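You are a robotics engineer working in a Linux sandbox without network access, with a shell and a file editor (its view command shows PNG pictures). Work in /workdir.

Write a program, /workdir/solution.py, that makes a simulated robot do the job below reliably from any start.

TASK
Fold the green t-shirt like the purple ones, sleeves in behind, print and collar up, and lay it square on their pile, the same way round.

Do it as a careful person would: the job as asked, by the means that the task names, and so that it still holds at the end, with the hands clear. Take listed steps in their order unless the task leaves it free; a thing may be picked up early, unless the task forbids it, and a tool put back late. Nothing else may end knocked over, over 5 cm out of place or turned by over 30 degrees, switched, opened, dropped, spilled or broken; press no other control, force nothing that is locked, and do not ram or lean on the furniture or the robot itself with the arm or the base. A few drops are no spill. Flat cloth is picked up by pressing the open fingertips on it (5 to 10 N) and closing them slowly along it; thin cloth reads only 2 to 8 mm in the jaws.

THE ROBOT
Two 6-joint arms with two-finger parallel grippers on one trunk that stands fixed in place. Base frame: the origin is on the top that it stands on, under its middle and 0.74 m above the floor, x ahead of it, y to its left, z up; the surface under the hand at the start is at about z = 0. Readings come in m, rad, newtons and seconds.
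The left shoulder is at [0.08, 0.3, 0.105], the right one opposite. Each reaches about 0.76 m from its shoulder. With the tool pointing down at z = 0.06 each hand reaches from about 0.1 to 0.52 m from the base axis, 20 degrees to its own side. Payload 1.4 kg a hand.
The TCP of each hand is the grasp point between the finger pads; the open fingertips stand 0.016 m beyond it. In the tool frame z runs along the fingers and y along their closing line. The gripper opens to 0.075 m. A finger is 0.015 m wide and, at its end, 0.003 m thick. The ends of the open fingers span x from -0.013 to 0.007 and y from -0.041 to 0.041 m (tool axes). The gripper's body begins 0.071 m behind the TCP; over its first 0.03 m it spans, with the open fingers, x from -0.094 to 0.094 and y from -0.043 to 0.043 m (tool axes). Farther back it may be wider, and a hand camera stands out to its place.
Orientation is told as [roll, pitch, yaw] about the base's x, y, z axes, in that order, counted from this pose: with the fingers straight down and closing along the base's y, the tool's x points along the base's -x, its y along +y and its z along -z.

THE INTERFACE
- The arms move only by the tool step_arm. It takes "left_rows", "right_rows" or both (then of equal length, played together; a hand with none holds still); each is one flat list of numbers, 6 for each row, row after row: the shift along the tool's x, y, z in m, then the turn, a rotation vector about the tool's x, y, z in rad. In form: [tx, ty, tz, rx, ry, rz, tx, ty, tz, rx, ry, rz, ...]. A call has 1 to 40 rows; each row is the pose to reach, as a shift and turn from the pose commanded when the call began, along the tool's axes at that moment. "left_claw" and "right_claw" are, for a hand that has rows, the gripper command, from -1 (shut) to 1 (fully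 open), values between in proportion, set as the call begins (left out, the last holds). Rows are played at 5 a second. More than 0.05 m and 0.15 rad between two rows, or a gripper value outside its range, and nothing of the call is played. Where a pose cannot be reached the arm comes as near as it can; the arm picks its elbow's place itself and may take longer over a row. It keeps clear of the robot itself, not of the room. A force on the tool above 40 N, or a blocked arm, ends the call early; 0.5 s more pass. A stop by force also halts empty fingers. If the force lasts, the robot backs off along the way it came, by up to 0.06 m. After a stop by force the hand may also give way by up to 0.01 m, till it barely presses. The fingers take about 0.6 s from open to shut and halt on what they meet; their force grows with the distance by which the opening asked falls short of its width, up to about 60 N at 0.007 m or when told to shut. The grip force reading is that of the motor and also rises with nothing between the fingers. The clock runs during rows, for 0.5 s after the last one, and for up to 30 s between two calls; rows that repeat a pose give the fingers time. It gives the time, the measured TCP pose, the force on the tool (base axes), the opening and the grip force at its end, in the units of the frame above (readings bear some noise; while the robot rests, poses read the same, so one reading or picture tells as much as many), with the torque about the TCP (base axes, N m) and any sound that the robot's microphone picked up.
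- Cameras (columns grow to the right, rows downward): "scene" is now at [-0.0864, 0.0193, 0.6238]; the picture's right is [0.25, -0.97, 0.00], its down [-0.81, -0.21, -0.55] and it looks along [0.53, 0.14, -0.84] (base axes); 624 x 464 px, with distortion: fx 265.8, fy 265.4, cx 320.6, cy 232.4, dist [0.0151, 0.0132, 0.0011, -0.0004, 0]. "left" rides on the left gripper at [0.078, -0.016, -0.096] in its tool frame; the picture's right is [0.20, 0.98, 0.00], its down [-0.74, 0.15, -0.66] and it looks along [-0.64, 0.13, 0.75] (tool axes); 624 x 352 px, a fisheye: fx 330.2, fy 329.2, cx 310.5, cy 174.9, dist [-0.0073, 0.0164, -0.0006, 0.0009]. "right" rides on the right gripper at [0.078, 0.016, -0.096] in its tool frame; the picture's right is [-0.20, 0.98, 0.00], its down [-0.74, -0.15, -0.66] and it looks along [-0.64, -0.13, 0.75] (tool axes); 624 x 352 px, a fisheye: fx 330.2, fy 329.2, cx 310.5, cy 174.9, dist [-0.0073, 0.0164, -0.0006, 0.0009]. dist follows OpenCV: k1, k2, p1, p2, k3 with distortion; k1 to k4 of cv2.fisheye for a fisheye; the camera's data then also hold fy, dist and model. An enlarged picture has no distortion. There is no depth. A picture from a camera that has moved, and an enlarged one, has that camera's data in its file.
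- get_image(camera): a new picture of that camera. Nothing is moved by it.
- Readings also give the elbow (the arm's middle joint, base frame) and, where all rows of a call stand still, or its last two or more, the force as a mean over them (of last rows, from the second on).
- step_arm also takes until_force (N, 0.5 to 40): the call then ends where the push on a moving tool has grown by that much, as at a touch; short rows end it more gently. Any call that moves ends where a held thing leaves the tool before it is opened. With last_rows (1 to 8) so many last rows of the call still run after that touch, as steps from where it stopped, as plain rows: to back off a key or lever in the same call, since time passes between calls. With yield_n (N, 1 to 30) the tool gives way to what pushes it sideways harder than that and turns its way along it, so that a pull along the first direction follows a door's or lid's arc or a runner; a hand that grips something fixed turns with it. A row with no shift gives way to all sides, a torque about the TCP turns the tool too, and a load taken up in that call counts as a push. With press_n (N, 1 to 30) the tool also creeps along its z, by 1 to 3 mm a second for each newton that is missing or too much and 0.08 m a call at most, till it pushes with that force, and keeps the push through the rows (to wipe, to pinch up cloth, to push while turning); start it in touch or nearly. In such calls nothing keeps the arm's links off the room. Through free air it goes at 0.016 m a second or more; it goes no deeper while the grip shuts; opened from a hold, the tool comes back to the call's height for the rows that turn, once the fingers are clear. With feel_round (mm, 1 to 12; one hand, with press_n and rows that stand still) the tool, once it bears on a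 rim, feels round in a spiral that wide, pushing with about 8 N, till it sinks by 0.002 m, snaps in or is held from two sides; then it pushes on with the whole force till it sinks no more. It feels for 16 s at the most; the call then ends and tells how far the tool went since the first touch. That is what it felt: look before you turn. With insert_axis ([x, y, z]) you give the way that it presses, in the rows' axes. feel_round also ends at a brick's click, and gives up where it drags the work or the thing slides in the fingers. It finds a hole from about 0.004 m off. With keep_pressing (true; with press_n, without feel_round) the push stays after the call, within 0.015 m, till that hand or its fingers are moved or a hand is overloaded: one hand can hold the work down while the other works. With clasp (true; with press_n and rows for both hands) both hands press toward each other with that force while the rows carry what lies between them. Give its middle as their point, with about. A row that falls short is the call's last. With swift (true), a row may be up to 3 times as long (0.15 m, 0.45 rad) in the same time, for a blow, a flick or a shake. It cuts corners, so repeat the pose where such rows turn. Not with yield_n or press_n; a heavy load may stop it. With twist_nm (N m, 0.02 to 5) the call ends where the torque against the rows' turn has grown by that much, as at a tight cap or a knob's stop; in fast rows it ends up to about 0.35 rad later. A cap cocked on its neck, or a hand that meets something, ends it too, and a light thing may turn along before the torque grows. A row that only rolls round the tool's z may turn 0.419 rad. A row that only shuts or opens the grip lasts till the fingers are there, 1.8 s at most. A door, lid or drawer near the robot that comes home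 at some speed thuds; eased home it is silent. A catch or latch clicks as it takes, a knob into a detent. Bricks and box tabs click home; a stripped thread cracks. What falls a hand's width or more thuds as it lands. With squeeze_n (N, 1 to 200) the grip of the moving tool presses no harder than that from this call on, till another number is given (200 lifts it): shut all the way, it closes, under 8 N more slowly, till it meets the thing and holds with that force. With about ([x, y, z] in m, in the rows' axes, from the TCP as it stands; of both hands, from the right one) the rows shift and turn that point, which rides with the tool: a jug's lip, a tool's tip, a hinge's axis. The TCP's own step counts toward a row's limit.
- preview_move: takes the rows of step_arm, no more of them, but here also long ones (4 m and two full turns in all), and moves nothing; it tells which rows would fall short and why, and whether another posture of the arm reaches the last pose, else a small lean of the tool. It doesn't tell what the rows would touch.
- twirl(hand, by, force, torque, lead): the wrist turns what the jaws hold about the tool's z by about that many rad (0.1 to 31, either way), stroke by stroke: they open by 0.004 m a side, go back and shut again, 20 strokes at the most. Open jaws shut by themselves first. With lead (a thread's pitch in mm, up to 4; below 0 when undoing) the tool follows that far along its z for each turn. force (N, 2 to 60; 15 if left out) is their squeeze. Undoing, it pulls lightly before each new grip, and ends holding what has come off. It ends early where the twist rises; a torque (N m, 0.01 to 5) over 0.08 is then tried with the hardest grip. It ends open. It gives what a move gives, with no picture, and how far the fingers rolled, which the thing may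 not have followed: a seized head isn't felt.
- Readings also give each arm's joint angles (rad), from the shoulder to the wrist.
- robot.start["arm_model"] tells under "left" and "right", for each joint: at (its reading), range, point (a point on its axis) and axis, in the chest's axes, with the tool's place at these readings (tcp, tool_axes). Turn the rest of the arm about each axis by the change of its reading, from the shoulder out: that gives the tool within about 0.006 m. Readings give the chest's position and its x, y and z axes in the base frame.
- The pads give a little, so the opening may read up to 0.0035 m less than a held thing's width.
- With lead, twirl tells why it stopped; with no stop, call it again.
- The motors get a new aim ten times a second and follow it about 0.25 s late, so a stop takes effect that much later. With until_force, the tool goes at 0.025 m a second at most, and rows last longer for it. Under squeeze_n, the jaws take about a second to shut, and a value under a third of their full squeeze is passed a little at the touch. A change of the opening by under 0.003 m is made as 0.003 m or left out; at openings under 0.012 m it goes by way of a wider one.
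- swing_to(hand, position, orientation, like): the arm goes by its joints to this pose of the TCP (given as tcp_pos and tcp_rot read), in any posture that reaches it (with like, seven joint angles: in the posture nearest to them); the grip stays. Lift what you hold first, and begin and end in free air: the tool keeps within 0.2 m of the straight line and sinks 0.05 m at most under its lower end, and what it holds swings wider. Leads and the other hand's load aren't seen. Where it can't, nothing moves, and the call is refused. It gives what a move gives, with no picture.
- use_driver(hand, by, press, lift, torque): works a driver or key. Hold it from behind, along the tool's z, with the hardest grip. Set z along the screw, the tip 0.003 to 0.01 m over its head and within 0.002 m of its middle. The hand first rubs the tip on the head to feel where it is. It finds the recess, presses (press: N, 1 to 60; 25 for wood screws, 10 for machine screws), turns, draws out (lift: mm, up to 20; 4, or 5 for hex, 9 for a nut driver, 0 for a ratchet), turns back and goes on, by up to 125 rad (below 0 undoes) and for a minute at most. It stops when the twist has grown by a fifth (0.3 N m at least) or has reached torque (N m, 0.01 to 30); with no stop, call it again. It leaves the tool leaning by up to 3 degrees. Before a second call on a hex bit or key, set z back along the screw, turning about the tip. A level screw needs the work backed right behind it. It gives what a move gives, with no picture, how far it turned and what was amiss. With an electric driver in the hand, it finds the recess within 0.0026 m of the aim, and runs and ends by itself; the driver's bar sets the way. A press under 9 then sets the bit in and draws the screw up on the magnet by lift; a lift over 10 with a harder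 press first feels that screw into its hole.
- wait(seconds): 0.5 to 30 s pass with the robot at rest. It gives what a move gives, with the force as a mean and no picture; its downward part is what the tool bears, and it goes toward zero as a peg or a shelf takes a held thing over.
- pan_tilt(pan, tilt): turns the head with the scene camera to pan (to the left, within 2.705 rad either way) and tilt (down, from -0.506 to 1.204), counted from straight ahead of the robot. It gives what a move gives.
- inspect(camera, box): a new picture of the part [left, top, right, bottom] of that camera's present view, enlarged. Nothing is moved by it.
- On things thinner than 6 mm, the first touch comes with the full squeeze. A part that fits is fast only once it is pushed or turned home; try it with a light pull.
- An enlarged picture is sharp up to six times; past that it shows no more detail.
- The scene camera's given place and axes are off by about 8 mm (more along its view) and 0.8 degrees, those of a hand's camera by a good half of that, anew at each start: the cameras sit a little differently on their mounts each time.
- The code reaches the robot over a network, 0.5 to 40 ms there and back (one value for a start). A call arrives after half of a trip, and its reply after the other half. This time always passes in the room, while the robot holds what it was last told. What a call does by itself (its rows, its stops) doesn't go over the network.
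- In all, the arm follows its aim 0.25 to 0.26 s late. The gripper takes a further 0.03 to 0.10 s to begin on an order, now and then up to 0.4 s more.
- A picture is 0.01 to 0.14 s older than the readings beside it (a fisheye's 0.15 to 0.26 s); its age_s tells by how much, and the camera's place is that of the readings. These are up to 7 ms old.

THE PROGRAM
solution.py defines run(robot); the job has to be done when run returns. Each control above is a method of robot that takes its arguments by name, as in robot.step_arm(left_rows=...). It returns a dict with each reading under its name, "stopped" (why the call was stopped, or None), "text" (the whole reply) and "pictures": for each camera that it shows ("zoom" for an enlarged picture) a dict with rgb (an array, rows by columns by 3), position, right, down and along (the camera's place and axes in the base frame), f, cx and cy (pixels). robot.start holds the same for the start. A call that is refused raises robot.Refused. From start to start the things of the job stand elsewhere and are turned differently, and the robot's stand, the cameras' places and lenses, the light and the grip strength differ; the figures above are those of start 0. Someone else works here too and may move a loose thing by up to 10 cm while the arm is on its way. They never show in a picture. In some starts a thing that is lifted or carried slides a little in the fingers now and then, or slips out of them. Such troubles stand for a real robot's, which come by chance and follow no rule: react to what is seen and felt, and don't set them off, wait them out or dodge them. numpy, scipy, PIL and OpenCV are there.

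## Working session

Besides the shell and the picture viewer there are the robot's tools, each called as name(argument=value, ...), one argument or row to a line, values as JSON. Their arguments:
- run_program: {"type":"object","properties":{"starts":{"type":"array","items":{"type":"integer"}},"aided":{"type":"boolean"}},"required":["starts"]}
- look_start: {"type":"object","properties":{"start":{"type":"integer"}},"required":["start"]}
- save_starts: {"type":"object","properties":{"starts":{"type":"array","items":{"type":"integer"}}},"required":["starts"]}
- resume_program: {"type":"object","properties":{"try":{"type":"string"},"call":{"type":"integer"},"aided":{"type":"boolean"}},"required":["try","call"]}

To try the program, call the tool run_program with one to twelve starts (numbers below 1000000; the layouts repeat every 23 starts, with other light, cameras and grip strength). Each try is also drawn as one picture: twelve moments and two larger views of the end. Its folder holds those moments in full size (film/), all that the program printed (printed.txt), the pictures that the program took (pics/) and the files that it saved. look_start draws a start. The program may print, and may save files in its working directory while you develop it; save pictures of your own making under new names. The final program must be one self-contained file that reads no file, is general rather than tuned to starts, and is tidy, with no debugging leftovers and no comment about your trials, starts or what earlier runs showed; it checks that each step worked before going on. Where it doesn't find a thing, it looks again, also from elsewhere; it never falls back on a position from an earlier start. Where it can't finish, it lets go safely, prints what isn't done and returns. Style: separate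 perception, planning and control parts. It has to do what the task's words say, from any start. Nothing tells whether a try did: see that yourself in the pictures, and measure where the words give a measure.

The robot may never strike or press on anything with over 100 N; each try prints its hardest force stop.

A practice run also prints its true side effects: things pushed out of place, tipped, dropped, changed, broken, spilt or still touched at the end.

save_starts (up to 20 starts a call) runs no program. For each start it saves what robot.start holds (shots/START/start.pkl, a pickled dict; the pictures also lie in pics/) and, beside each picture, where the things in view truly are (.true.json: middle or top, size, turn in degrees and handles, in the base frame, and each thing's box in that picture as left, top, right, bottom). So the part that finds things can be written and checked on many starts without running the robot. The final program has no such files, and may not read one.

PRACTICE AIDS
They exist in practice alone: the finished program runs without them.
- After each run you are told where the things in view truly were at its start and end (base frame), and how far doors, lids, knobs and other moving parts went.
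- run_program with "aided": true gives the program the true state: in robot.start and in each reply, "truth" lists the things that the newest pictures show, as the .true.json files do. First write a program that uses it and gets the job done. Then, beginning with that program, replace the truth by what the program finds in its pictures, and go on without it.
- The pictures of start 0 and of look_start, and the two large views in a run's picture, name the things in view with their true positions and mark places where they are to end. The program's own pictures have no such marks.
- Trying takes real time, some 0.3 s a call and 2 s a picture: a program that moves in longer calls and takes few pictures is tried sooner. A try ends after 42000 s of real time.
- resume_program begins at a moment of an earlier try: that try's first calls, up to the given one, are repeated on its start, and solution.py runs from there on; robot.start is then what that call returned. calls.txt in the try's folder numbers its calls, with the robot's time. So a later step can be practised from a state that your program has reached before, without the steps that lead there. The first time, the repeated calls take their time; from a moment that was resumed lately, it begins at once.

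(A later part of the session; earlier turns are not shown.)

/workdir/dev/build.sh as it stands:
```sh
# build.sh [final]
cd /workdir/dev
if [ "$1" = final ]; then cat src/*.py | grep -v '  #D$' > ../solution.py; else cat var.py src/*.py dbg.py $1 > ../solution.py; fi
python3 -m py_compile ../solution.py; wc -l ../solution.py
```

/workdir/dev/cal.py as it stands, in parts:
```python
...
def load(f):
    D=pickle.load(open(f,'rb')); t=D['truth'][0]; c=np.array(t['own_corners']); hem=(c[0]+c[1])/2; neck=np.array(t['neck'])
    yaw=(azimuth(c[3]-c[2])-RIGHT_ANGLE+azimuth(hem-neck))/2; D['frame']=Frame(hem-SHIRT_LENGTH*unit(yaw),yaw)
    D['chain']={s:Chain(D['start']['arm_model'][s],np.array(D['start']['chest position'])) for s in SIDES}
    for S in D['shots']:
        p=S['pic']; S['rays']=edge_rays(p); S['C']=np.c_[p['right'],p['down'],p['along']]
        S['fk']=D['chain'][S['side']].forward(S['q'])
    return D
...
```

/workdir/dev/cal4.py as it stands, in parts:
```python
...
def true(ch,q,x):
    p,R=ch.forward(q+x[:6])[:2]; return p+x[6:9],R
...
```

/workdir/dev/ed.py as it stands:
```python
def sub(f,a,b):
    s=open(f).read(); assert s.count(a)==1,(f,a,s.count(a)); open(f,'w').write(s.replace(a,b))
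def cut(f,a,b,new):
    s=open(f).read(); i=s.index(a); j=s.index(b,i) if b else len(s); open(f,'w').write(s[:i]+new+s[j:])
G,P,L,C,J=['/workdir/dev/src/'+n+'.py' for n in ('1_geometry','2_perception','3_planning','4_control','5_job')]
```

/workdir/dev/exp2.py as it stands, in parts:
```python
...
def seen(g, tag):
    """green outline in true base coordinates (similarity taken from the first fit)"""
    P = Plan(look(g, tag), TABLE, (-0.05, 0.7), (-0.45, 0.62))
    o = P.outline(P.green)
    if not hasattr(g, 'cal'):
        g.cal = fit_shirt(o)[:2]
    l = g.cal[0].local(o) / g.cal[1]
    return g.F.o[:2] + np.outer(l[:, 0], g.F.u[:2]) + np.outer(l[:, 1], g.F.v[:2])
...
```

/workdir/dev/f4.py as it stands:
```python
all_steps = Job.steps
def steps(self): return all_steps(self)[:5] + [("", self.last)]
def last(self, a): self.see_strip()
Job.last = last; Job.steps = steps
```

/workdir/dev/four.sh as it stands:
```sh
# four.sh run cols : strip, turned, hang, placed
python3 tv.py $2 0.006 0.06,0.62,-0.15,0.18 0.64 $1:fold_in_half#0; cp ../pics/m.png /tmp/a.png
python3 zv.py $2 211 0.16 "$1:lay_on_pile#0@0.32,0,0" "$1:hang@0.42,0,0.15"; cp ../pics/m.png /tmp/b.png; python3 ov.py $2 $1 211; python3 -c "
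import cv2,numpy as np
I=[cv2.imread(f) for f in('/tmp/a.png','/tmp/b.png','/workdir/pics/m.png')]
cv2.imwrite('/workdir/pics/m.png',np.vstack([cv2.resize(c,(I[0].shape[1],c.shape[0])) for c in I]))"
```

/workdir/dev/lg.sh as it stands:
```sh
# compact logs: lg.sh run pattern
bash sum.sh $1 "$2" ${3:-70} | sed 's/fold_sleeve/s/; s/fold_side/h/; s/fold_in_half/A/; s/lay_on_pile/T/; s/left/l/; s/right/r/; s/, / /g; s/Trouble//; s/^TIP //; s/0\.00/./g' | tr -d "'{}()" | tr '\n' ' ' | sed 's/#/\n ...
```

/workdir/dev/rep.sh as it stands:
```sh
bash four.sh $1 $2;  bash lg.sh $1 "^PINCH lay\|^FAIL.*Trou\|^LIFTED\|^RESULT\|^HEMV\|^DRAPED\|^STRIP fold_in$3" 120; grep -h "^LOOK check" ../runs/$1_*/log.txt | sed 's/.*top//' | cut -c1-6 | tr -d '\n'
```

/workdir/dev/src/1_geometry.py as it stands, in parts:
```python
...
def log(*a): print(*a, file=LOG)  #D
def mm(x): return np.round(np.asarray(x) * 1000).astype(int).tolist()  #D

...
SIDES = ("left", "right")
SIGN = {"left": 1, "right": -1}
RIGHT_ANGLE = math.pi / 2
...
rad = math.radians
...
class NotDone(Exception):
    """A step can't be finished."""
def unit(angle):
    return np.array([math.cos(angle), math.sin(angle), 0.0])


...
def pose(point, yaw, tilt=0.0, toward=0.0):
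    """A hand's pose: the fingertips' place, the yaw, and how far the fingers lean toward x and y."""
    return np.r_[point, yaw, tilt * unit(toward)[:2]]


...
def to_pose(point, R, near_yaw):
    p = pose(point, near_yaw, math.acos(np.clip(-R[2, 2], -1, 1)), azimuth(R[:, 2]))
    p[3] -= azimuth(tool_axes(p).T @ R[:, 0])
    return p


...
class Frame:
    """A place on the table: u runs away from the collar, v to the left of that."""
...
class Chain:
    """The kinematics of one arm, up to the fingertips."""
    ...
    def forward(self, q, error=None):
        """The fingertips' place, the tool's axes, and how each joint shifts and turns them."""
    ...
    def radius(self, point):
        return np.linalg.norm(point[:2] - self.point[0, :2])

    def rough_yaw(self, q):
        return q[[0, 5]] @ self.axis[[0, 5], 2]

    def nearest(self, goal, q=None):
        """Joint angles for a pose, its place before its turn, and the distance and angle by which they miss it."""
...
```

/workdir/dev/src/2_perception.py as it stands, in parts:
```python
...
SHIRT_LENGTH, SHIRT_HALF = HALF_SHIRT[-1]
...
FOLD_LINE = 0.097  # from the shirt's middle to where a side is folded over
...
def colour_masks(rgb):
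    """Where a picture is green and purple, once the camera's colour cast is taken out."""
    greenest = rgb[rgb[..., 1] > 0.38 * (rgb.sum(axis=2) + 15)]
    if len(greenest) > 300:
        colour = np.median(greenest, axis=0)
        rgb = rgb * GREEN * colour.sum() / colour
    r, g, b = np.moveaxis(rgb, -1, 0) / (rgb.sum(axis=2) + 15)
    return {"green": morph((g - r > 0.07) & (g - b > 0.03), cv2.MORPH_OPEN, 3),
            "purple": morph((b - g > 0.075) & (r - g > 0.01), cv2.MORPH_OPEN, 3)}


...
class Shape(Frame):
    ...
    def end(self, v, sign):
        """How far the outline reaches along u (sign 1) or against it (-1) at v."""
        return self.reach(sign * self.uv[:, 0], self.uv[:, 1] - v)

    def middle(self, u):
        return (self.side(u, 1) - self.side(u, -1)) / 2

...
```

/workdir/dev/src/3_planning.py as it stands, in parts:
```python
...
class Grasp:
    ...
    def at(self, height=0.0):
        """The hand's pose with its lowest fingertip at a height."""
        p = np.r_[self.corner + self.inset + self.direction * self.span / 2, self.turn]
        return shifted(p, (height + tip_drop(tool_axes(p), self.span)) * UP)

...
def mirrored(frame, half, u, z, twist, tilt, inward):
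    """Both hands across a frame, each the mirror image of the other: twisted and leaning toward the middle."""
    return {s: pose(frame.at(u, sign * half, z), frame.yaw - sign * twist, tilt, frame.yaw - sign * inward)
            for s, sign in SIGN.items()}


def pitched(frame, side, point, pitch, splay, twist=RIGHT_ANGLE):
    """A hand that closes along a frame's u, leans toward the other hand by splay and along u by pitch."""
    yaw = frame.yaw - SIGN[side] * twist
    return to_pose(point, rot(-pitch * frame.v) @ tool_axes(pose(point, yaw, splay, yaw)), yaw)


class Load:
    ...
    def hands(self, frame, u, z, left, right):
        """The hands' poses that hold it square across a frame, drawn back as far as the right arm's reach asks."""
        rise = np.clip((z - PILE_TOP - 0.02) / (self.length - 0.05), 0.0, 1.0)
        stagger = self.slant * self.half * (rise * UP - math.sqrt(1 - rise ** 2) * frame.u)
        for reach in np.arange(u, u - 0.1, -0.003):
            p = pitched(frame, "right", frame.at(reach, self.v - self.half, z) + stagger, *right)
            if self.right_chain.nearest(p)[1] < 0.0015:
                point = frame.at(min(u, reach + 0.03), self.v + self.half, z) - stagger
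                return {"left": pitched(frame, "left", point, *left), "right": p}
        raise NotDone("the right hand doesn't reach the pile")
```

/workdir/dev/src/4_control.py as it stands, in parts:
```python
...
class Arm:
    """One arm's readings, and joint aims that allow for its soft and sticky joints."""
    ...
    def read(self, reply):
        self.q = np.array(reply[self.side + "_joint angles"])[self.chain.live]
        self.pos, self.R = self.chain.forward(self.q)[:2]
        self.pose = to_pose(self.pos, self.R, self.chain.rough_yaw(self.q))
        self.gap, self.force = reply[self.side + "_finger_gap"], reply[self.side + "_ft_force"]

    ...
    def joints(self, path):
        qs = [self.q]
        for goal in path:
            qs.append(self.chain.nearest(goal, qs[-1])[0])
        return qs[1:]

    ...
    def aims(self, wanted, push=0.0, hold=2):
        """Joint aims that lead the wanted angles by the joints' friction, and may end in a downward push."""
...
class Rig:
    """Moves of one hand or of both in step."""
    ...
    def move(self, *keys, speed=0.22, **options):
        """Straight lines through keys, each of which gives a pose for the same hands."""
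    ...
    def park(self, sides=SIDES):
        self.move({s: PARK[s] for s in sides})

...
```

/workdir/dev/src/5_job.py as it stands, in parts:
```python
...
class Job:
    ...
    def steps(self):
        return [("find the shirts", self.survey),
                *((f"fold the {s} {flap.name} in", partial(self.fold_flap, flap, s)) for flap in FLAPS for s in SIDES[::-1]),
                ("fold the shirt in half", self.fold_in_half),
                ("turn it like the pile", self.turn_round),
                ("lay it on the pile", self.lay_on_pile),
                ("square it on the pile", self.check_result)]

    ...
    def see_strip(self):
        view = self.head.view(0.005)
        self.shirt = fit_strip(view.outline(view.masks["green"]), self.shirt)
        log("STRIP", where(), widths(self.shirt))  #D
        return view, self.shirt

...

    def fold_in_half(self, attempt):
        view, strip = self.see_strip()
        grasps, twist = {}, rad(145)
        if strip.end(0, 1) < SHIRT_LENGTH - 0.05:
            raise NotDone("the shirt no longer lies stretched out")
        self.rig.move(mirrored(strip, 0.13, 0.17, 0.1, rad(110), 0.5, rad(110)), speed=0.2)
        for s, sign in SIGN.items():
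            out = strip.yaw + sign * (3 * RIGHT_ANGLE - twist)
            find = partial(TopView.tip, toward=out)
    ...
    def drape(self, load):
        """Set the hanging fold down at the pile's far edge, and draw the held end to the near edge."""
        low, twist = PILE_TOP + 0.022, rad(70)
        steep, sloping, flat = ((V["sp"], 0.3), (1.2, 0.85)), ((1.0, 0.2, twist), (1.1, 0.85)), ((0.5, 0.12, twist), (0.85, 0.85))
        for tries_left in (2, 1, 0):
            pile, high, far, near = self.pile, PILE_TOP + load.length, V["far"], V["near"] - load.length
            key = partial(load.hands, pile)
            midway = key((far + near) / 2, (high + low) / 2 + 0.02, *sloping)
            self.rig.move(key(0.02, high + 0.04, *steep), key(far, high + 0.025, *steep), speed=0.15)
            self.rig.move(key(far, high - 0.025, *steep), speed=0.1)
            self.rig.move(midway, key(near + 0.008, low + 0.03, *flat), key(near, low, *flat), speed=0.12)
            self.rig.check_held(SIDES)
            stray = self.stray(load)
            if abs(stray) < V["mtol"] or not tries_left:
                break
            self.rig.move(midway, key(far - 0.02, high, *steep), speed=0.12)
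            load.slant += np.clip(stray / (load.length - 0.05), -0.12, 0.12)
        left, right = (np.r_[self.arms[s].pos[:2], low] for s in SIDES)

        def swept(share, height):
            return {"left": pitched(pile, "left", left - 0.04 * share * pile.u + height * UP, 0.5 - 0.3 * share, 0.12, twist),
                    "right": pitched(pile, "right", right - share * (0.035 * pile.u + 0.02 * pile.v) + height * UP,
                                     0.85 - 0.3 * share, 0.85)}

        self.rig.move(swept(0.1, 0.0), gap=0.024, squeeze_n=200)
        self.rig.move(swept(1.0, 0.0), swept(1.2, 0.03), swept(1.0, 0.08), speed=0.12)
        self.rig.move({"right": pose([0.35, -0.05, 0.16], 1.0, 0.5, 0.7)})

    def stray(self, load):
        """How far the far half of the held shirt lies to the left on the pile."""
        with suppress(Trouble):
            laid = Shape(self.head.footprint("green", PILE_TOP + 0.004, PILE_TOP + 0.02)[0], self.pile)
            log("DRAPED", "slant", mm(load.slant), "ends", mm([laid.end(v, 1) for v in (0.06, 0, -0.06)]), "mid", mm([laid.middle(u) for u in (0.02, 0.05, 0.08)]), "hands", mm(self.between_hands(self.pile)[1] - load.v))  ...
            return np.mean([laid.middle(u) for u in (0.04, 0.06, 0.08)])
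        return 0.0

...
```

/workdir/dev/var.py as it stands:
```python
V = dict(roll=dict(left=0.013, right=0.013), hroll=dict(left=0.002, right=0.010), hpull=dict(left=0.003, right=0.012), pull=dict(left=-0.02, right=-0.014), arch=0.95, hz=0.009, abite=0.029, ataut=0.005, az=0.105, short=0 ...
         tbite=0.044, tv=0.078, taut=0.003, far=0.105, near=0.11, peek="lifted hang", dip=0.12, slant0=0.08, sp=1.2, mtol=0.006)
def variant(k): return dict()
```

View /workdir/pics/m.png

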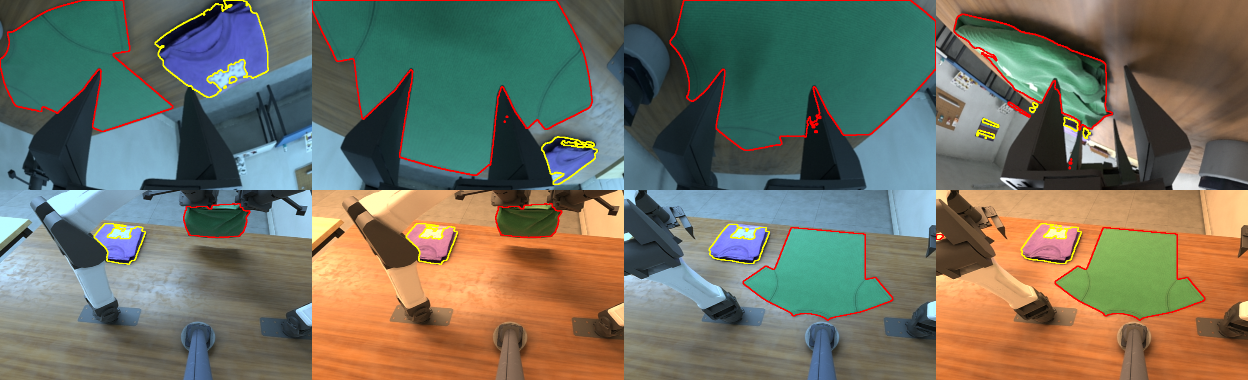

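```bash
cd /workdir/dev; python3 - <<'E'
from ed import *
sub(P,"(g - b > 0.03)","(g - b > 0.05)")
E
grep "^ERRS\|^EYE" ../runs/043_start1004/log.txt; ls ../shots | head -3; python3 - <<'E'
import os,glob,pickle,json
os.chdir('/tmp'); exec(open('/workdir/dev/var.py').read())
for f in sorted(glob.glob('/workdir/dev/src/[123]*.py')): exec(open(f).read())
S=pickle.load(open('/workdir/shots/15/start.pkl','rb'))
c=Chain(S['arm_model']['right'],np.array(S['chest position'])); print(c.range.round(2).tolist(),c.point.round(3).tolist())
for le in(0.5,0.35,0.2):
    Chain.LEAST_ELBOW=le; out=[]
    F=Frame(np.array([.465,.418]),rad(-12))
    for z,o in((0.064,(0.85,0.85)),(0.17,(1.1,.85)),(0.21,(1.2,.85)),(0.26,(1.2,.85)),(0.28,(1.2,.85))):
        for r in np.arange(.82,.6,-.002):
            p=pitched(F,'right',np.r_[c.point[0,:2]+r*unit(rad(58))[:2],z],*o); q,d,a=c.nearest(p)
            if d<.0015: break
        out.append((z,round(r,3),round(a,2),round(math.degrees(math.acos(-c.forward(q)[1][2,2])))))
    print(le,[tuple(map(float,o)) for o in out])
for k in range(23):
    T=json.load(open(glob.glob('/workdir/shots/%d/pics/*scene.true.json'%k)[0])); T=T if isinstance(T,list) else T['things']
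    t=[t for t in T if 'purple' in t['name']][0]; F=Frame(np.array(t['centre']),rad(t['yaw']-90))
    print(k,mm(F.o[:2]),t['yaw']-90,[mm(c.radius(F.at(u,-.08))) for u in(-.082,0,.105)],end=' | ')
E
```

```text
EYE [-3e-05, -0.0, 0.0052, -0.0007, -0.00018, 1e-05]
ERRS {'left': ([0.01875, 0.00082, 0.00078, 0.0045, 0.05405, -0.04146, 0.00944, 0.01253, 0.00155], [0.00271, 0.0037, 0.00192, -0.01371, -0.00268, -0.00049]), 'right': ([0.01659, 0.00067, 0.00039, 0.00799, 0.02928, 0.02986, 0.01169, 0.00955, 0.00156], [0.00761, 0.00222, -0.00209, -0.01187, 0.00365, 0.00306])}
0
1
10
[[-2.58, 3.02], [-1.54, 2.06], [0.03, 3.05], [-1.54, 1.54], [0.03, 3.11], [-2.06, 2.06]] [[0.06, -0.3, 0.064], [0.08, -0.3, 0.105], [0.194, -0.298, 0.343], [0.445, -0.296, 0.362], [0.484, -0.295, 0.288], [0.445, -0.295, 0.253]]
0.5 [(0.064, 0.778, 0.33, 80.0), (0.17, 0.774, 0.34, 87.0), (0.21, 0.77, 0.35, 90.0), (0.26, 0.758, 0.37, 92.0), (0.28, 0.754, 0.39, 93.0)]
0.35 [(0.064, 0.782, 0.34, 80.0), (0.17, 0.778, 0.35, 87.0), (0.21, 0.774, 0.35, 90.0), (0.26, 0.762, 0.37, 92.0), (0.28, 0.758, 0.39, 93.0)]
0.2 [(0.064, 0.762, 0.17, 72.0), (0.17, 0.756, 0.17, 80.0), (0.21, 0.75, 0.17, 83.0), (0.26, 0.736, 0.19, 85.0), (0.28, 0.728, 0.19, 85.0)]
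0 [460, 408] -1.0 [704, 744, 803] | 1 [408, 405] 9.0 [674, 722, 792] | 2 [393, 363] -1.0 [635, 670, 727] | 3 [432, 361] -7.0 [655, 685, 735] | 4 [379, 356] -7.0 [629, 654, 699] | 5 [461, 394] -2.0 [693, 732, 791] | 6 [489, 350] -4.0 [669, 710, 772] | 7 [362, 417] -3.0 [677, 703, 749] | 8 [396, 414] 0.0 [683, 717, 772] | 9 [444, 380] -1.0 [672, 711, 772] | 10 [367, 58] 23.0 [364, 442, 543] | 11 [433, 299] 10.0 [591, 648, 728] | 12 [402, 392] 22.0 [657, 721, 807] | 13 [431, 390] -2.0 [676, 712, 769] | 14 [387, 357] 12.0 [620, 673, 748] | 15 [465, 418] -12.0 [725, 748, 789] | 16 [467, 372] -8.0 [681, 713, 764] | 17 [415, 347] 0.0 [629, 669, 730] | 18 [392, 434] 0.0 [700, 733, 786] | 19 [456, 347] -11.0 [657, 684, 731] | 20 [431, 410] -10.0 [702, 725, 766] | 21 [416, 365] -5.0 [650, 681, 733] | 22 [407, 423] 3.0 [693, 733, 793] | 
```

```bash
cd /workdir/dev; python3 - <<'E'
from ed import *
cut(L,"        for reach in np.arange(u, u - 0.1",None,'''        for back in np.arange(0.0, 0.12, 0.003):
            v = self.v - 0.25 * back
            p = pitched(frame, "right", frame.at(u - back, v - self.half, z) + stagger, *right)
            if self.right_chain.nearest(p)[1] < 0.0015:
                point = frame.at(u - max(0.0, back - 0.02), v + self.half, z) - stagger
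                return {"left": pitched(frame, "left", point, *left), "right": p}
        raise NotDone("the right hand doesn't reach the pile")

''')
sub(J,'''                ("fold the shirt in half"''','''                ("smooth the sides", self.smooth_sides),
                ("fold the shirt in half"''')
sub(J,"    def fold_in_half(",'''    def smooth_sides(self, attempt):
        """Stroke cloth that still stands up along a side over toward the middle."""
        for side, sign in SIGN.items():
            for height in (0.024, 0.016):
                strip = self.see_strip()[1]
                u, bulge = max(strip.uv[strip.uv[:, 0] > SHIRT_LENGTH / 2] * [1, sign], key=lambda point: point[1])
                log("BULGE", side, mm([u, bulge]))  #D
                if bulge < FOLD_LINE + 0.018:
                    break
                way = (bulge + 0.035, 0.1), (bulge + 0.035, height), (0.04, height), (0.04, 0.1)
                self.rig.move(*({side: pose(strip.at(u - 0.03, sign * v, z), strip.yaw - sign * RIGHT_ANGLE, 0.15, strip.yaw)}
                                for v, z in way), speed=0.12, gap=0.06)
                self.rig.park([side])

    def fold_in_half(''')
cut(J,"            stray = self.stray(load)","            if abs(stray)","            end, stray = self.far_end(load)\n")
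sub(J,'''        left, right = (np.r_[self.arms[s].pos[:2], low]''','''        back = max(end - 0.12, 0.6 * (0.11 - end))
        if back > 0.004:
            self.rig.move(key(near - min(back, 0.02), low, *flat), speed=0.05)
        left, right = (np.r_[self.arms[s].pos[:2], low]''')
sub(J,'''    def stray(self, load):
        """How far the far half of the held shirt lies to the left on the pile."""''','''    def far_end(self, load):
        """Where the middle of the held shirt's far end lies on the pile; in its place if that can't be seen."""''')
sub(J,'''            return np.mean([laid.middle(u) for u in (0.04, 0.06, 0.08)])
        return 0.0''','''            end = np.mean([laid.end(v, 1) for v in (0.06, 0.0, -0.06)])
            return end, np.mean([laid.middle(end - back) for back in (0.04, 0.06, 0.08)])
        return self.pile.length / 2, 0.0''')
s=open('f4.py').read().replace("[:5]","[:6]"); open('f4.py','w').write(s)
E
bash build.sh
```

```text
1188 ../solution.py
```

run_program(
  starts=[1002,1003,1004,1007,1009,1012],
  aided=true,
)

```text
start 1002: the program ran to its end; ended at 276 s after 221 calls; force stops 0; side effects: none; picture: runs/044_start1002/film.png
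truly, at the start (base frame, m): green t-shirt middle [0.308, 0.03, 0.002], its own corners (two of the hem, then the upper outer ends) [[0.578, 0.198, 0.002], [0.557, -0.167, 0.003], [0.166, -0.237, 0.003], [0.197, 0.311, 0.003]], the middle of its top edge [0.084, 0.043, 0.002], 100% lying open; folded purple t-shirt middle [0.431, 0.39, 0.031], turned 88.0 degrees; folded purple t-shirt middle [0.425, 0.384, 0.01], turned 86.0 degrees
truly, at the end (base frame, m): green t-shirt middle [0.441, 0.39, 0.055], its own corners (two of the hem, then the upper outer ends) [[0.332, 0.371, 0.051], [0.362, 0.435, 0.05], [0.412, 0.358, 0.053], [0.477, 0.34, 0.052]], the middle of its top edge [0.322, 0.4, 0.047], 27% lying open; folded purple t-shirt middle [0.429, 0.389, 0.031], turned 88.0 degrees; folded purple t-shirt middle [0.424, 0.383, 0.01], turned 86.0 degrees
The green shirt lies folded on the pile.

start 1003: the program ran to its end; ended at 270 s after 233 calls; force stops 0; side effects: none; picture: runs/044_start1003/film.png
truly, at the start (base frame, m): green t-shirt middle [0.299, -0.026, 0.002], its own corners (two of the hem, then the upper outer ends) [[0.553, 0.164, 0.002], [0.564, -0.201, 0.003], [0.18, -0.304, 0.003], [0.164, 0.245, 0.003]], the middle of its top edge [0.075, -0.033, 0.002], 100% lying open; folded purple t-shirt middle [0.387, 0.357, 0.031], turned 102.0 degrees; folded purple t-shirt middle [0.383, 0.35, 0.01], turned 99.0 degrees
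truly, at the end (base frame, m): green t-shirt middle [0.394, 0.363, 0.055], its own corners (two of the hem, then the upper outer ends) [[0.303, 0.31, 0.051], [0.3, 0.378, 0.05], [0.374, 0.337, 0.053], [0.439, 0.346, 0.046]], the middle of its top edge [0.278, 0.35, 0.05], 28% lying open; folded purple t-shirt middle [0.387, 0.357, 0.031], turned 102.0 degrees; folded purple t-shirt middle [0.383, 0.35, 0.01], turned 99.0 degrees
Not done: square it on the pile (its corners lie up to 1.4 cm off the pile's, and cloth sticks out by 1.6 cm).

start 1004: the program ran to its end; ended at 280 s after 217 calls; force stops 0; side effects: none; picture: runs/044_start1004/film.png
truly, at the start (base frame, m): green t-shirt middle [0.317, 0.042, 0.002], its own corners (two of the hem, then the upper outer ends) [[0.59, 0.204, 0.002], [0.562, -0.16, 0.003], [0.169, -0.222, 0.003], [0.211, 0.326, 0.003]], the middle of its top edge [0.094, 0.059, 0.002], 100% lying open; folded purple t-shirt middle [0.465, 0.418, 0.031], turned 78.0 degrees; folded purple t-shirt middle [0.458, 0.413, 0.01], turned 75.0 degrees
truly, at the end (base frame, m): green t-shirt middle [0.461, 0.411, 0.057], its own corners (two of the hem, then the upper outer ends) [[0.366, 0.418, 0.062], [0.395, 0.471, 0.05], [0.427, 0.403, 0.047], [0.477, 0.354, 0.046]], the middle of its top edge [0.35, 0.432, 0.05], 26% lying open; folded purple t-shirt middle [0.459, 0.416, 0.031], turned 78.0 degrees; folded purple t-shirt middle [0.453, 0.411, 0.01], turned 75.0 degrees
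The green shirt lies folded on the pile.

start 1007: the program ran to its end; ended at 258 s after 202 calls; force stops 0; side effects: none; picture: runs/044_start1007/film.png
truly, at the start (base frame, m): green t-shirt middle [0.31, 0.05, 0.002], its own corners (two of the hem, then the upper outer ends) [[0.587, 0.204, 0.002], [0.549, -0.159, 0.003], [0.155, -0.21, 0.003], [0.212, 0.336, 0.003]], the middle of its top edge [0.087, 0.073, 0.002], 100% lying open; folded purple t-shirt middle [0.392, 0.434, 0.031], turned 90.0 degrees; folded purple t-shirt middle [0.387, 0.427, 0.01], turned 88.0 degrees
truly, at the end (base frame, m): green t-shirt middle [0.4, 0.431, 0.056], its own corners (two of the hem, then the upper outer ends) [[0.301, 0.396, 0.052], [0.323, 0.457, 0.05], [0.379, 0.404, 0.06], [0.444, 0.391, 0.047]], the middle of its top edge [0.291, 0.443, 0.048], 27% lying open; folded purple t-shirt middle [0.392, 0.433, 0.031], turned 90.0 degrees; folded purple t-shirt middle [0.386, 0.427, 0.01], turned 88.0 degrees
The green shirt lies folded on the pile.

start 1009: the program ran to its end; ended at 289 s after 222 calls; force stops 0; side effects: none; picture: runs/044_start1009/film.png
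truly, at the start (base frame, m): green t-shirt middle [0.31, 0.035, 0.002], its own corners (two of the hem, then the upper outer ends) [[0.59, 0.184, 0.002], [0.545, -0.178, 0.003], [0.15, -0.221, 0.003], [0.218, 0.323, 0.003]], the middle of its top edge [0.088, 0.063, 0.002], 100% lying open; folded purple t-shirt middle [0.431, 0.41, 0.031], turned 80.0 degrees; folded purple t-shirt middle [0.424, 0.405, 0.01], turned 77.0 degrees
truly, at the end (base frame, m): green t-shirt middle [0.445, 0.396, 0.057], its own corners (two of the hem, then the upper outer ends) [[0.325, 0.385, 0.065], [0.315, 0.481, 0.058], [0.487, 0.338, 0.06], [0.46, 0.362, 0.046]], the middle of its top edge [0.345, 0.406, 0.056], 27% lying open; folded purple t-shirt middle [0.428, 0.409, 0.031], turned 80.0 degrees; folded purple t-shirt middle [0.422, 0.403, 0.01], turned 77.0 degrees
Not done: square it on the pile (its corners lie up to 1.1 cm off the pile's, and cloth sticks out by 2.1 cm).

start 1012: the program ran to its end; ended at 260 s after 209 calls; force stops 0; side effects: none; picture: runs/044_start1012/film.png
truly, at the start (base frame, m): green t-shirt middle [0.311, 0.027, 0.002], its own corners (two of the hem, then the upper outer ends) [[0.586, 0.185, 0.002], [0.554, -0.178, 0.003], [0.16, -0.235, 0.003], [0.209, 0.311, 0.003]], the middle of its top edge [0.088, 0.047, 0.002], 100% lying open; folded purple t-shirt middle [0.46, 0.408, 0.031], turned 89.0 degrees; folded purple t-shirt middle [0.454, 0.401, 0.01], turned 87.0 degrees
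truly, at the end (base frame, m): green t-shirt middle [0.465, 0.405, 0.055], its own corners (two of the hem, then the upper outer ends) [[0.372, 0.382, 0.051], [0.395, 0.45, 0.049], [0.425, 0.362, 0.065], [0.497, 0.387, 0.047]], the middle of its top edge [0.35, 0.412, 0.049], 26% lying open; folded purple t-shirt middle [0.458, 0.407, 0.031], turned 89.0 degrees; folded purple t-shirt middle [0.452, 0.401, 0.01], turned 86.0 degrees
The green shirt lies folded on the pile.
```

```bash
cd /workdir/dev; bash rep.sh 044 6 "\|^BULGE"; grep -h "^CAL" ../runs/044*/log.txt | awk '{printf "%s ", $NF}'
```

```text
#1002 BULGE l [409 108] BULGE r [257 101] STRIP A [102 102 102 103 100 101 101 100 104 100 107 99 101 95] HEMV r 89 105 T [.53] moved [21] HEMV l 95 104 T [.5] moved [21] LIFTED 45 DRAPED slant 80 ends [119 124 138] mid [10 11 13] hands -2 DRAPED slant 165 ends [125 118 126] mid [4 4 4] hands -2 RESULT [7 4] -0.0 [236 221] off 9 out 14 
#1003 BULGE l [408 101] BULGE r [412 98] STRIP A [99 99 99 99 96 96 97 95 99 93 100 98 99 87] HEMV r 101 108 T [.81] moved [21] HEMV l 92 110 T [.59] moved [20] LIFTED 51 DRAPED slant 80 ends [117 128 132] mid [0 5 7] hands -4 RESULT [7 7] 0.8 [234 220] off 14 out 16 
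#1004 BULGE l [382 104] BULGE r [382 105] STRIP A [102 102 102 103 100 101 102 101 100 100 103 105 93 96] HEMV r 88 106 T [.61] moved [24] HEMV l 92 101 T [.61] moved [22] LIFTED 47 DRAPED slant 80 ends [113 104 102] mid [-7 -9 -8] hands -1 DRAPED slant 17 ends [107 105 110] mid [-3 -6 -4] hands -1 RESULT [-4 -3] -0.9 [219 220] off 15 out 11 
#1007 BULGE l [423 101] BULGE r [380 98] STRIP A [98 98 98 98 96 96 96 96 98 96 98 98 99 86] HEMV r 101 108 T [.81] moved [21] HEMV l 86 110 T [.41] moved [19] LIFTED 49 DRAPED slant 80 ends [114 112 120] mid [-4 -2 3] hands -2 RESULT [5 0] 1.1 [227 212] off 10 out 6 
#1009 BULGE l [409 106] BULGE r [279 101] STRIP A [101 101 101 101 99 100 102 100 103 100 105 94 101 92] HEMV r 78 101 T [.62] moved [25] HEMV l 94 103 T [.41] moved [25] LIFTED 67 DRAPED slant 80 ends [135 120 104] mid [-25 -33 -32] hands -3 DRAPED slant -40 ends [133 124 116] mid [-13 -16 -15] hands -2 DRAPED slant -146 ends [129 126 122] mid [-6 -9 -5] hands 0 RESULT [8 -3] 0.7 [234 198] off 11 out 21 
#1012 BULGE l [431 106] BULGE r [329 99] STRIP A [99 99 99 100 98 98 99 98 102 99 103 98 102 92] HEMV r 95 105 T [.54] moved [19] HEMV l 96 106 T [.57] moved [20] LIFTED 50 DRAPED slant 80 ends [124 124 124] mid [-3 -3 -1] hands -3 RESULT [8 2] -2.0 [233 218] off 12 out 12 
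 0.083 0.082 0.088 0.078 0.091 0.0770.32 0.44 0.52 0.27 0.54 0.57 0.30 0.50 0.53 0.36 0.41 0.50 0.35 0.48 0.58 0.29 0.46 0.49 
```

View /workdir/pics/m.png

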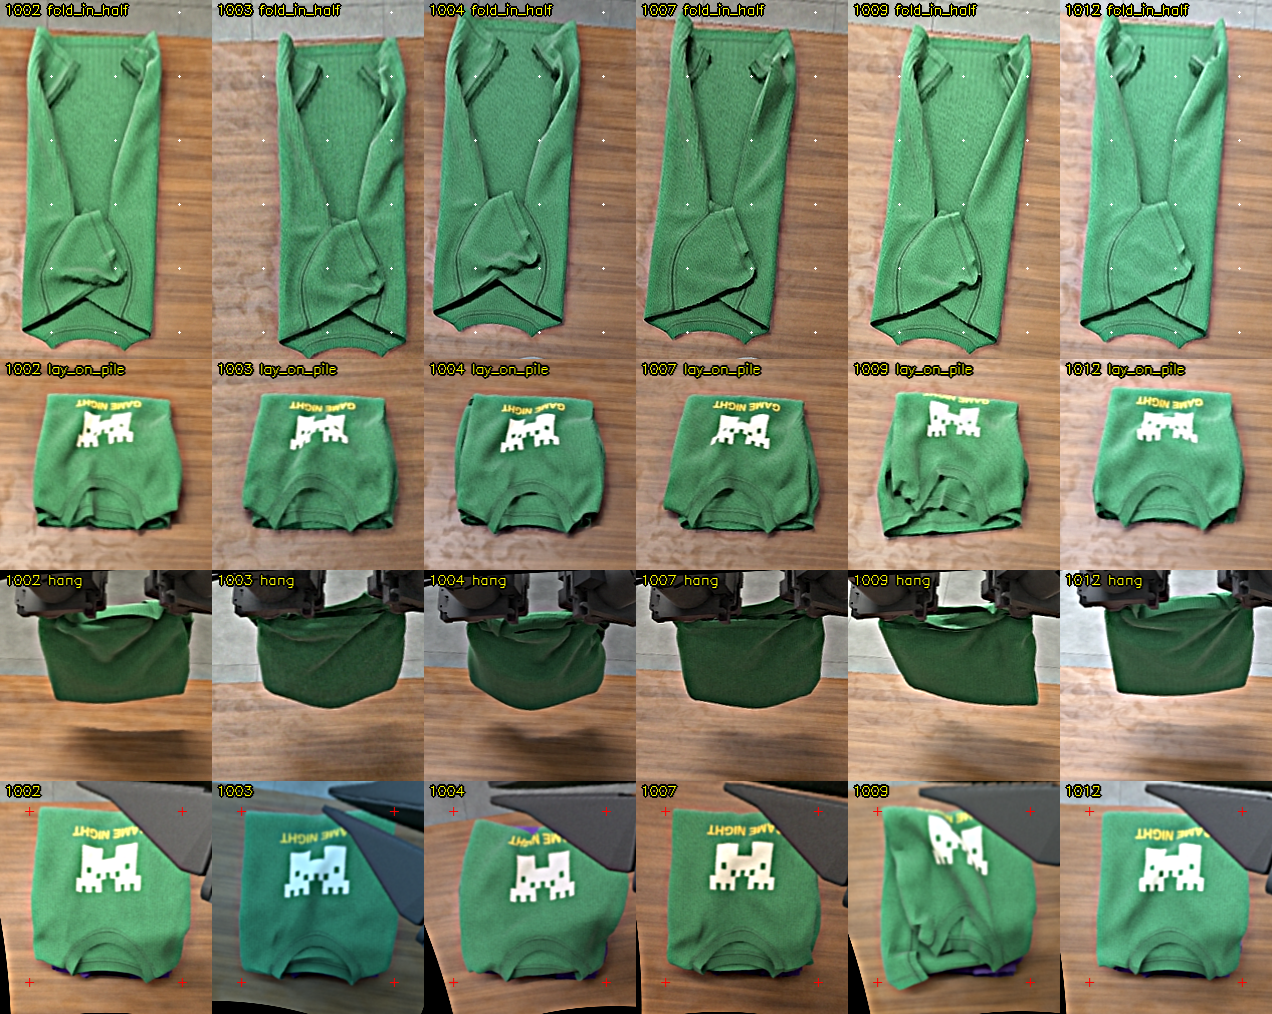

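```bash
cd /workdir/dev; python3 zv.py 5 250 0.17 "044/1009:fold_in_half#1@0.42,0,0.04;fold_in_half#2@0.45,0,0;turn_round#1@0.33,0,0;turn_round#2@0.33,0,0;lifted@0.33,0,0.02"; awk '/^STRIP fold_in/{p=1} /^LOOK turn_round/{p=0} p' ../runs/044_start1009/log.txt | grep -v "^WRIST\|^STRIP" | cut -c1-175
```

```text
  fold_in_half fold_in_half t=139.2  | l [282, 157, 101] F [2.2, 0.8, 3.6] gap 0.0265 | r [247, -106, 99] F [6.3, 2.0, 4.0] gap 0.0260
orient left [123, 136, 7] yaw -153 skew 0.00 tilt 0.56
orient right [99, -41, 7] yaw 137 skew 0.00 tilt 0.56
  fold_in_half approach t=141.4  | l [119, 142, 50] F [0.0, 1.4, 3.2] gap 0.0463 | r [95, -49, 47] F [1.5, 0.4, 3.9] gap 0.0461
  fold_in_half land t=142.3  | l [120, 140, 27] F [0.3, 0.7, 4.2] gap 0.0463 | r [97, -47, 26] F [-1.1, 0.1, 4.3] gap 0.0461
  fold_in_half land t=143.6  | l [121, 139, 13] F [1.8, 1.2, 3.4] gap 0.0463 | r [97, -43, 12] F [0.3, -0.9, 4.2] gap 0.0461
  fold_in_half land t=144.5  | l [121, 137, 10] F [-0.6, 1.3, 10.3] gap 0.0463 | r [98, -41, 9] F [0.5, 0.6, 10.1] gap 0.0461
  fold_in_half land t=145.7  | l [121, 138, 8] F [-3.5, 2.8, 12.6] gap 0.0463 | r [98, -42, 8] F [0.2, 0.2, 10.1] gap 0.0461
TIP fold_in_half left [10, 4] [3, 12] z 2
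TIP fold_in_half right [4, 0] [3, -3] z 1
  fold_in_half pinch t=146.6  | l [126, 133, 39] F [1.3, 2.5, -3.4] gap 0.0463
  fold_in_half land t=147.5  | l [131, 142, 27] F [-1.6, -1.2, 2.2] gap 0.0463
  fold_in_half land t=148.7  | l [130, 143, 13] F [0.2, 0.9, 4.5] gap 0.0463
  fold_in_half land t=149.6  | l [131, 143, 9] F [0.4, 0.2, 11.3] gap 0.0463
  fold_in_half land t=150.7  | l [131, 144, 9] F [-2.4, 0.8, 12.5] gap 0.0463
TIP fold_in_half left [9, 5] [3, 1] z 3
  fold_in_half shut t=152.7  | l [135, 135, 8] F [-2.9, 4.1, 15.3] gap 0.0231 | r [105, -34, 8] F [-5.3, -5.4, 13.5] gap 0.0216
  fold_in_half shut t=154.5  | l [140, 125, 9] F [-2.8, 4.7, 14.3] gap 0.0029 | r [111, -28, 9] F [-4.7, -5.0, 14.8] gap 0.0049
PINCH fold_in_half [0.0029, 0.0049] moved [21, 19]
SPAN [28, 3, 78]
  fold_in_half fold_in_half t=158.9  | l [355, 99, 104] F [-8.6, 2.1, -2.3] gap 0.0027 | r [271, -48, 119] F [-14.3, 2.7, 1.7] gap 0.0022
LOOK fold_in_half own [[531, 37, 10], [532, -41, 17], [324, 81, 56], [292, 32, 14]] neck [0.316, 0.022, 0.097] top 0.141 open 0.36 centre [0.358, 0.033, 0.028] size None purpl
ENDS [263, 360, 418, 474, 475, 476, 476, 478, 479]
  fold_in_half fold_in_half t=162.3  | l [549, 69, 20] F [14.4, -4.1, 3.4] gap 0.0027 | r [466, -22, 71] F [-12.1, 19.2, 14.6] gap 0.0022
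LAID [-67, 28, 67]
  fold_in_half release t=163.4  | l [560, 77, 24] F [-14.7, 4.4, -2.5] gap 0.0258 | r [475, -41, 55] F [-8.1, -3.0, -3.6] gap 0.0262
  fold_in_half release t=165.3  | l [580, 94, 96] F [4.3, -1.3, -2.8] gap 0.0258 | r [487, -63, 136] F [-16.4, -3.7, -7.9] gap 0.0262
  fold_in_half park t=168.5  | l [300, 501, 157] F [0.1, 1.2, -4.9] gap 0.0258 | r [329, -378, 120] F [7.8, -0.2, 4.1] gap 0.0262
LOOK fold_in_half own [[540, 36, 9], [534, -44, 15], [459, 71, 28], [409, 63, 7]] neck [0.536, -0.005, 0.006] top 0.044 open 0.29 centre [0.441, 0.028, 0.015] size None purple
BOX green [453, 9] yaw 167.0 [224, 212] out 16 logo [47, -9]
```

View /workdir/pics/m.png

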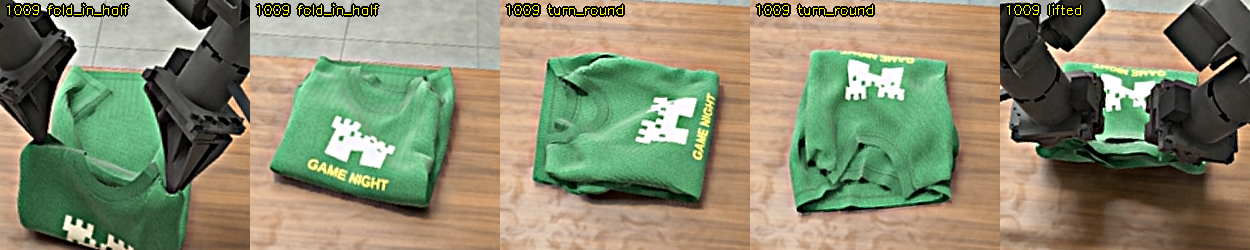

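```bash
cd /workdir/runs/044_start1009; ls; ls film; awk '{t=$0} /15[4-9]\.|16[0-8]\./' calls.txt | cut -c1-200 | head; grep -h "fold_in_half fold_in_half" ../044_start1007/log.txt ../044_start1012/log.txt | cut -c1-170; grep -h "^orient right" ../044_*/log.txt | grep "tilt 0.[4-8]"; grep ^ERRS log.txt
```

```text
calls.txt
film
film.png
log.txt
over.pkl
pics
printed.txt
solution.py
00_0s.png
01_19s.png
02_40s.png
03_58s.png
04_78s.png
05_96s.png
06_122s.png
07_147s.png
08_175s.png
09_208s.png
10_248s.png
11_289s.png
135 154.5 s step_arm
136 158.9 s step_arm
137 158.9 s inspect
138 162.3 s step_arm
139 163.4 s step_arm
140 165.3 s step_arm
141 168.5 s step_arm
142 168.5 s inspect
143 168.6 s inspect
  fold_in_half fold_in_half t=138.1  | l [290, 186, 100] F [4.1, 0.2, 3.5] gap 0.0264 | r [262, -79, 98] F [0.6, -1.9, 3.5] gap 0.0261
  fold_in_half fold_in_half t=151.8  | l [366, 119, 102] F [-9.3, 3.0, -2.7] gap 0.0038 | r [351, -33, 104] F [-7.1, -4.2, -3.8] gap 0.0035
  fold_in_half fold_in_half t=154.8  | l [564, 97, 21] F [14.7, -4.1, 2.5] gap 0.0038 | r [543, -53, 16] F [11.5, 3.5, 1.1] gap 0.0035
  fold_in_half fold_in_half t=139.3  | l [274, 169, 99] F [6.4, 0.3, 2.3] gap 0.0261 | r [254, -96, 99] F [8.2, 2.4, 3.6] gap 0.0261
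  fold_in_half fold_in_half t=157.6  | l [354, 107, 102] F [-10.8, 3.4, -5.5] gap 0.0033 | r [340, -47, 104] F [-9.9, -3.8, -4.4] gap 0.0036
  fold_in_half fold_in_half t=160.3  | l [553, 90, 21] F [15.8, -5.0, 2.1] gap 0.0033 | r [537, -61, 16] F [11.3, 4.1, 2.0] gap 0.0036
orient right [104, -45, 7] yaw 143 skew 0.00 tilt 0.56
orient right [95, -112, 7] yaw 145 skew 0.00 tilt 0.56
orient right [126, -25, 7] yaw 141 skew 0.00 tilt 0.56
orient right [113, -16, 7] yaw 139 skew 0.00 tilt 0.56
orient right [99, -41, 7] yaw 137 skew 0.00 tilt 0.56
orient right [101, -38, 7] yaw 140 skew 0.00 tilt 0.56
ERRS {'left': ([0.00387, 0.00047, 0.00024, -0.0028, 0.01484, 0.0289, -0.00417, -0.01126, 0.00194], [0.00457, 0.00033, 0.00258, -0.01115, -0.00619, -0.00581]), 'right': ([0.01606, 0.0007, 0.00061, -0.01346, 0.00396, -0.02155, -0.00011, -0.01655, -0.00076], [-0.00726, -0.00435, 0.00844, -0.01355, 0.00246, 0.00098])}
```

```bash
cd /workdir/dev; cat > sim.py <<'E'
import os,glob,pickle,json
os.chdir('/tmp'); exec(open('/workdir/dev/var.py').read())
for f in sorted(glob.glob('/workdir/dev/src/[1234]*.py')): exec(open(f).read())
np.set_printoptions(precision=2,suppress=True,linewidth=170)
class R: start=pickle.load(open('/workdir/shots/20/start.pkl','rb'))
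A={s:Arm(R,s) for s in SIDES}
def put(a,p):
    a.q=a.sent=a.chain.nearest(p)[0]; a.pos,a.R=a.chain.forward(a.q)[:2]; a.pose=to_pose(a.pos,a.R,a.chain.rough_yaw(a.q))
E
python3 - <<'E'
exec(open('/workdir/dev/sim.py').read())
a=A['right']; put(a,pose([.111,-.028,.009],rad(137),.56,rad(137))); print(a.q,a.pose)
strip=Frame(np.array([.098,.052]),rad(-8))
rig=Rig.__new__(Rig); rig.arms=A
def follow(paths,**o):
    qs=a.joints(paths['right'])
    for p,q,m in zip(paths['right'],qs,a.aims(qs)): print(mm(p[:3]),q,mm(a.chain.forward(q)[0]-p[:3]))
rig.follow=follow
peel = ((0.04, 0.035, rad(135), 0.56, rad(140)), (0.075, 0.07, rad(100), 0.52, rad(125)),(0.13, .105, rad(65), 0.45, rad(115)), (0.25, .105, rad(35), 0.45, rad(95)))
rig.move(*({'right':mirrored(strip,.083,*k)['right']} for k in peel),speed=.12)
E
python3 zv.py 2 420 0.4 "044/1009,1012:fold_in_half#1@0.25,0,0.1"
```

```text
[ 1.17 -0.05  2.32  0.66  1.05 -1.16] [ 0.11 -0.03  0.01  2.39 -0.41  0.38]
[119, -32, 22] [ 1.14 -0.08  2.29  0.71  1.05 -1.1 ] [0, 0, 0]
[126, -36, 35] [ 1.11 -0.11  2.26  0.77  1.05 -1.05] [0, 0, 0]
[133, -37, 42] [ 1.09 -0.11  2.23  0.79  1.07 -0.95] [0, 0, 0]
[140, -38, 49] [ 1.06 -0.11  2.2   0.81  1.08 -0.85] [0, 0, 0]
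[147, -39, 56] [ 1.04 -0.11  2.17  0.83  1.1  -0.75] [0, 0, 0]
[154, -40, 63] [ 1.01 -0.11  2.14  0.84  1.11 -0.65] [0, 0, 0]
[161, -41, 70] [ 0.99 -0.11  2.12  0.86  1.12 -0.56] [0, 0, 0]
[172, -42, 77] [ 0.95 -0.09  2.07  0.9   1.13 -0.48] [0, 0, 0]
[183, -44, 84] [ 0.91 -0.06  2.02  0.94  1.15 -0.4 ] [0, 0, 0]
[193, -45, 91] [ 0.87 -0.04  1.97  0.97  1.16 -0.32] [0, 0, 0]
[204, -47, 98] [ 0.84 -0.02  1.92  1.    1.17 -0.23] [0, 0, 0]
[215, -48, 105] [ 0.8   0.    1.87  1.04  1.18 -0.15] [0, 0, 0]
[239, -52, 105] [ 0.73  0.05  1.83  1.04  1.18 -0.11] [0, 0, 0]
[263, -55, 105] [ 0.67  0.09  1.78  1.04  1.19 -0.07] [0, 0, 0]
[286, -58, 105] [ 0.62  0.14  1.73  1.04  1.19 -0.02] [0, 0, 0]
[310, -62, 105] [0.56 0.18 1.68 1.03 1.19 0.03] [0, 0, 0]
[334, -65, 105] [0.51 0.23 1.63 1.03 1.19 0.09] [0, 0, 0]
```

View /workdir/pics/m.png

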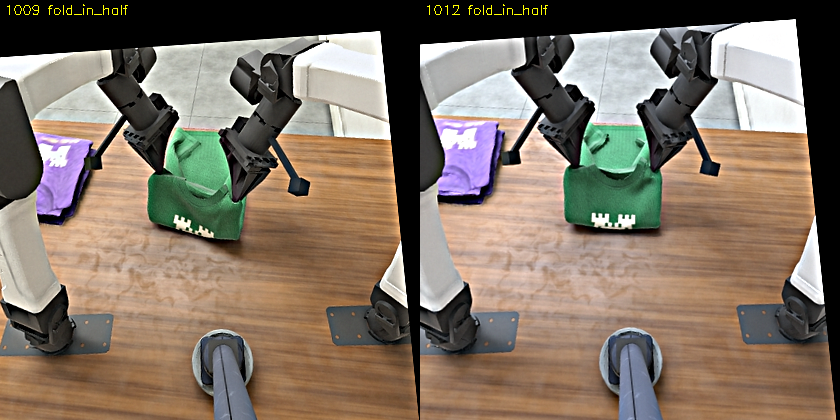

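```bash
cd /workdir/runs; python3 - <<'E'
import glob,re,numpy as np,collections
D=collections.defaultdict(list)
for f in sorted(glob.glob('0[2-4]*/log.txt')):
    for l in open(f):
        if not l.startswith('  '): continue
        for s,p,F,g in re.findall(r'\| (\w) \[(.*?)\] F \[(.*?)\] gap ([\d.]+)',l):
            p=np.array(eval(p));F=np.array(eval(F))
            if float(g)<0.01 and p[2]>35 or (float(g)<0.01 and 'fold_flap fold_flap' in l): D[(l.split()[1],s)].append((round(float(np.linalg.norm(F)),1),f[:-8],p.tolist(),F.tolist()))
for k,v in D.items():
    v.sort(reverse=True); print(k,len(v),'median',v[len(v)//2][0],v[:2])
E
grep -H "^LAID " */log.txt | sed 's/.log.txt:LAID//' | awk -F'[][,]' '{ if ($2<-42 || $4<70) print }'
```

```text
('fold_in_half', 'l') 64 median 10.6 [(13.7, '023_start37', [359, 44, 103], [-11.1, 4.9, -6.3]), (13.0, '022_start29', [353, 53, 103], [-11.4, 4.2, -4.5])]
('fold_in_half', 'r') 65 median 10.0 [(27.0, '044_start1009', [466, -22, 71], [-12.1, 19.2, 14.6]), (14.7, '044_start1009', [271, -48, 119], [-14.3, 2.7, 1.7])]
('lay_on_pile', 'l') 146 median 7.7 [(16.3, '026_start35', [411, 53, 291], [-7.9, 7.4, -12.2]), (15.2, '026_start35', [411, 52, 290], [-8.1, 6.1, -11.3])]
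('lay_on_pile', 'r') 146 median 8.0 [(14.8, '022_start26', [516, 256, 264], [-8.8, -11.6, -2.9]), (12.6, '022_start29', [588, 254, 240], [-7.6, -9.8, -2.0])]
('drape', 'l') 267 median 5.1 [(13.6, '038_start28', [585, 465, 285], [-9.2, -6.1, -7.9]), (13.0, '044_start1009', [540, 459, 259], [-8.5, -8.4, -5.2])]
('drape', 'r') 267 median 11.6 [(22.5, '039_start48', [494, 284, 193], [11.4, 19.1, 3.1]), (22.0, '041_start48', [495, 292, 195], [11.1, 18.7, 3.4])]
('fold_side', 'l') 8 median 4.5 [(18.8, '035_start35', [542, 128, 84], [-15.9, 8.0, -6.0]), (15.8, '035_start32', [537, 126, 76], [14.8, -4.1, 3.7])]
('set_down', 'l') 15 median 3.8 [(5.2, '043_start1004', [416, 82, 59], [-1.4, -2.1, 4.6]), (4.8, '038_start41', [214, 577, 60], [0.2, 0.7, 4.7])]
('experiment', 'r') 1 median 5.6 [(5.6, '025_start37', [230, -86, 65], [0.7, 1.2, -5.4])]
('experiment', 'l') 1 median 5.3 [(5.3, '025_start37', [239, 71, 49], [-0.8, 0.2, -5.2])]
('fold_side', 'r') 7 median 6.4 [(12.9, '035_start32', [506, -152, 41], [11.9, 4.7, 1.7]), (12.5, '035_start32', [514, -138, 82], [-10.9, -4.8, -3.7])]
('set_down', 'r') 4 median 5.0 [(14.7, '038_start45', [343, 362, 64], [4.2, 13.9, 2.2]), (7.4, '038_start28', [427, 329, 68], [2.6, 6.0, 3.5])]
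('overhead', 'l') 52 median 9.6 [(12.5, '039_start47', [218, 581, 179], [-5.2, -7.8, -8.2]), (11.8, '044_start1012', [220, 582, 177], [-5.2, -7.3, -7.7])]
('fold_flap', 'r') 46 median 5.5 [(19.0, '043_start1001', [528, -76, 7], [16.2, 8.7, 4.7]), (18.5, '044_start1002', [519, -37, 8], [15.7, 7.8, 5.8])]
('fold_flap', 'l') 46 median 4.7 [(18.1, '043_start1001', [537, 48, 11], [15.4, -8.4, 4.5]), (17.9, '042_start45', [539, 114, 10], [16.1, -6.8, 4.0])]
023_start32 [-36, 2, 66]
044_start1009 [-67, 28, 67]
```

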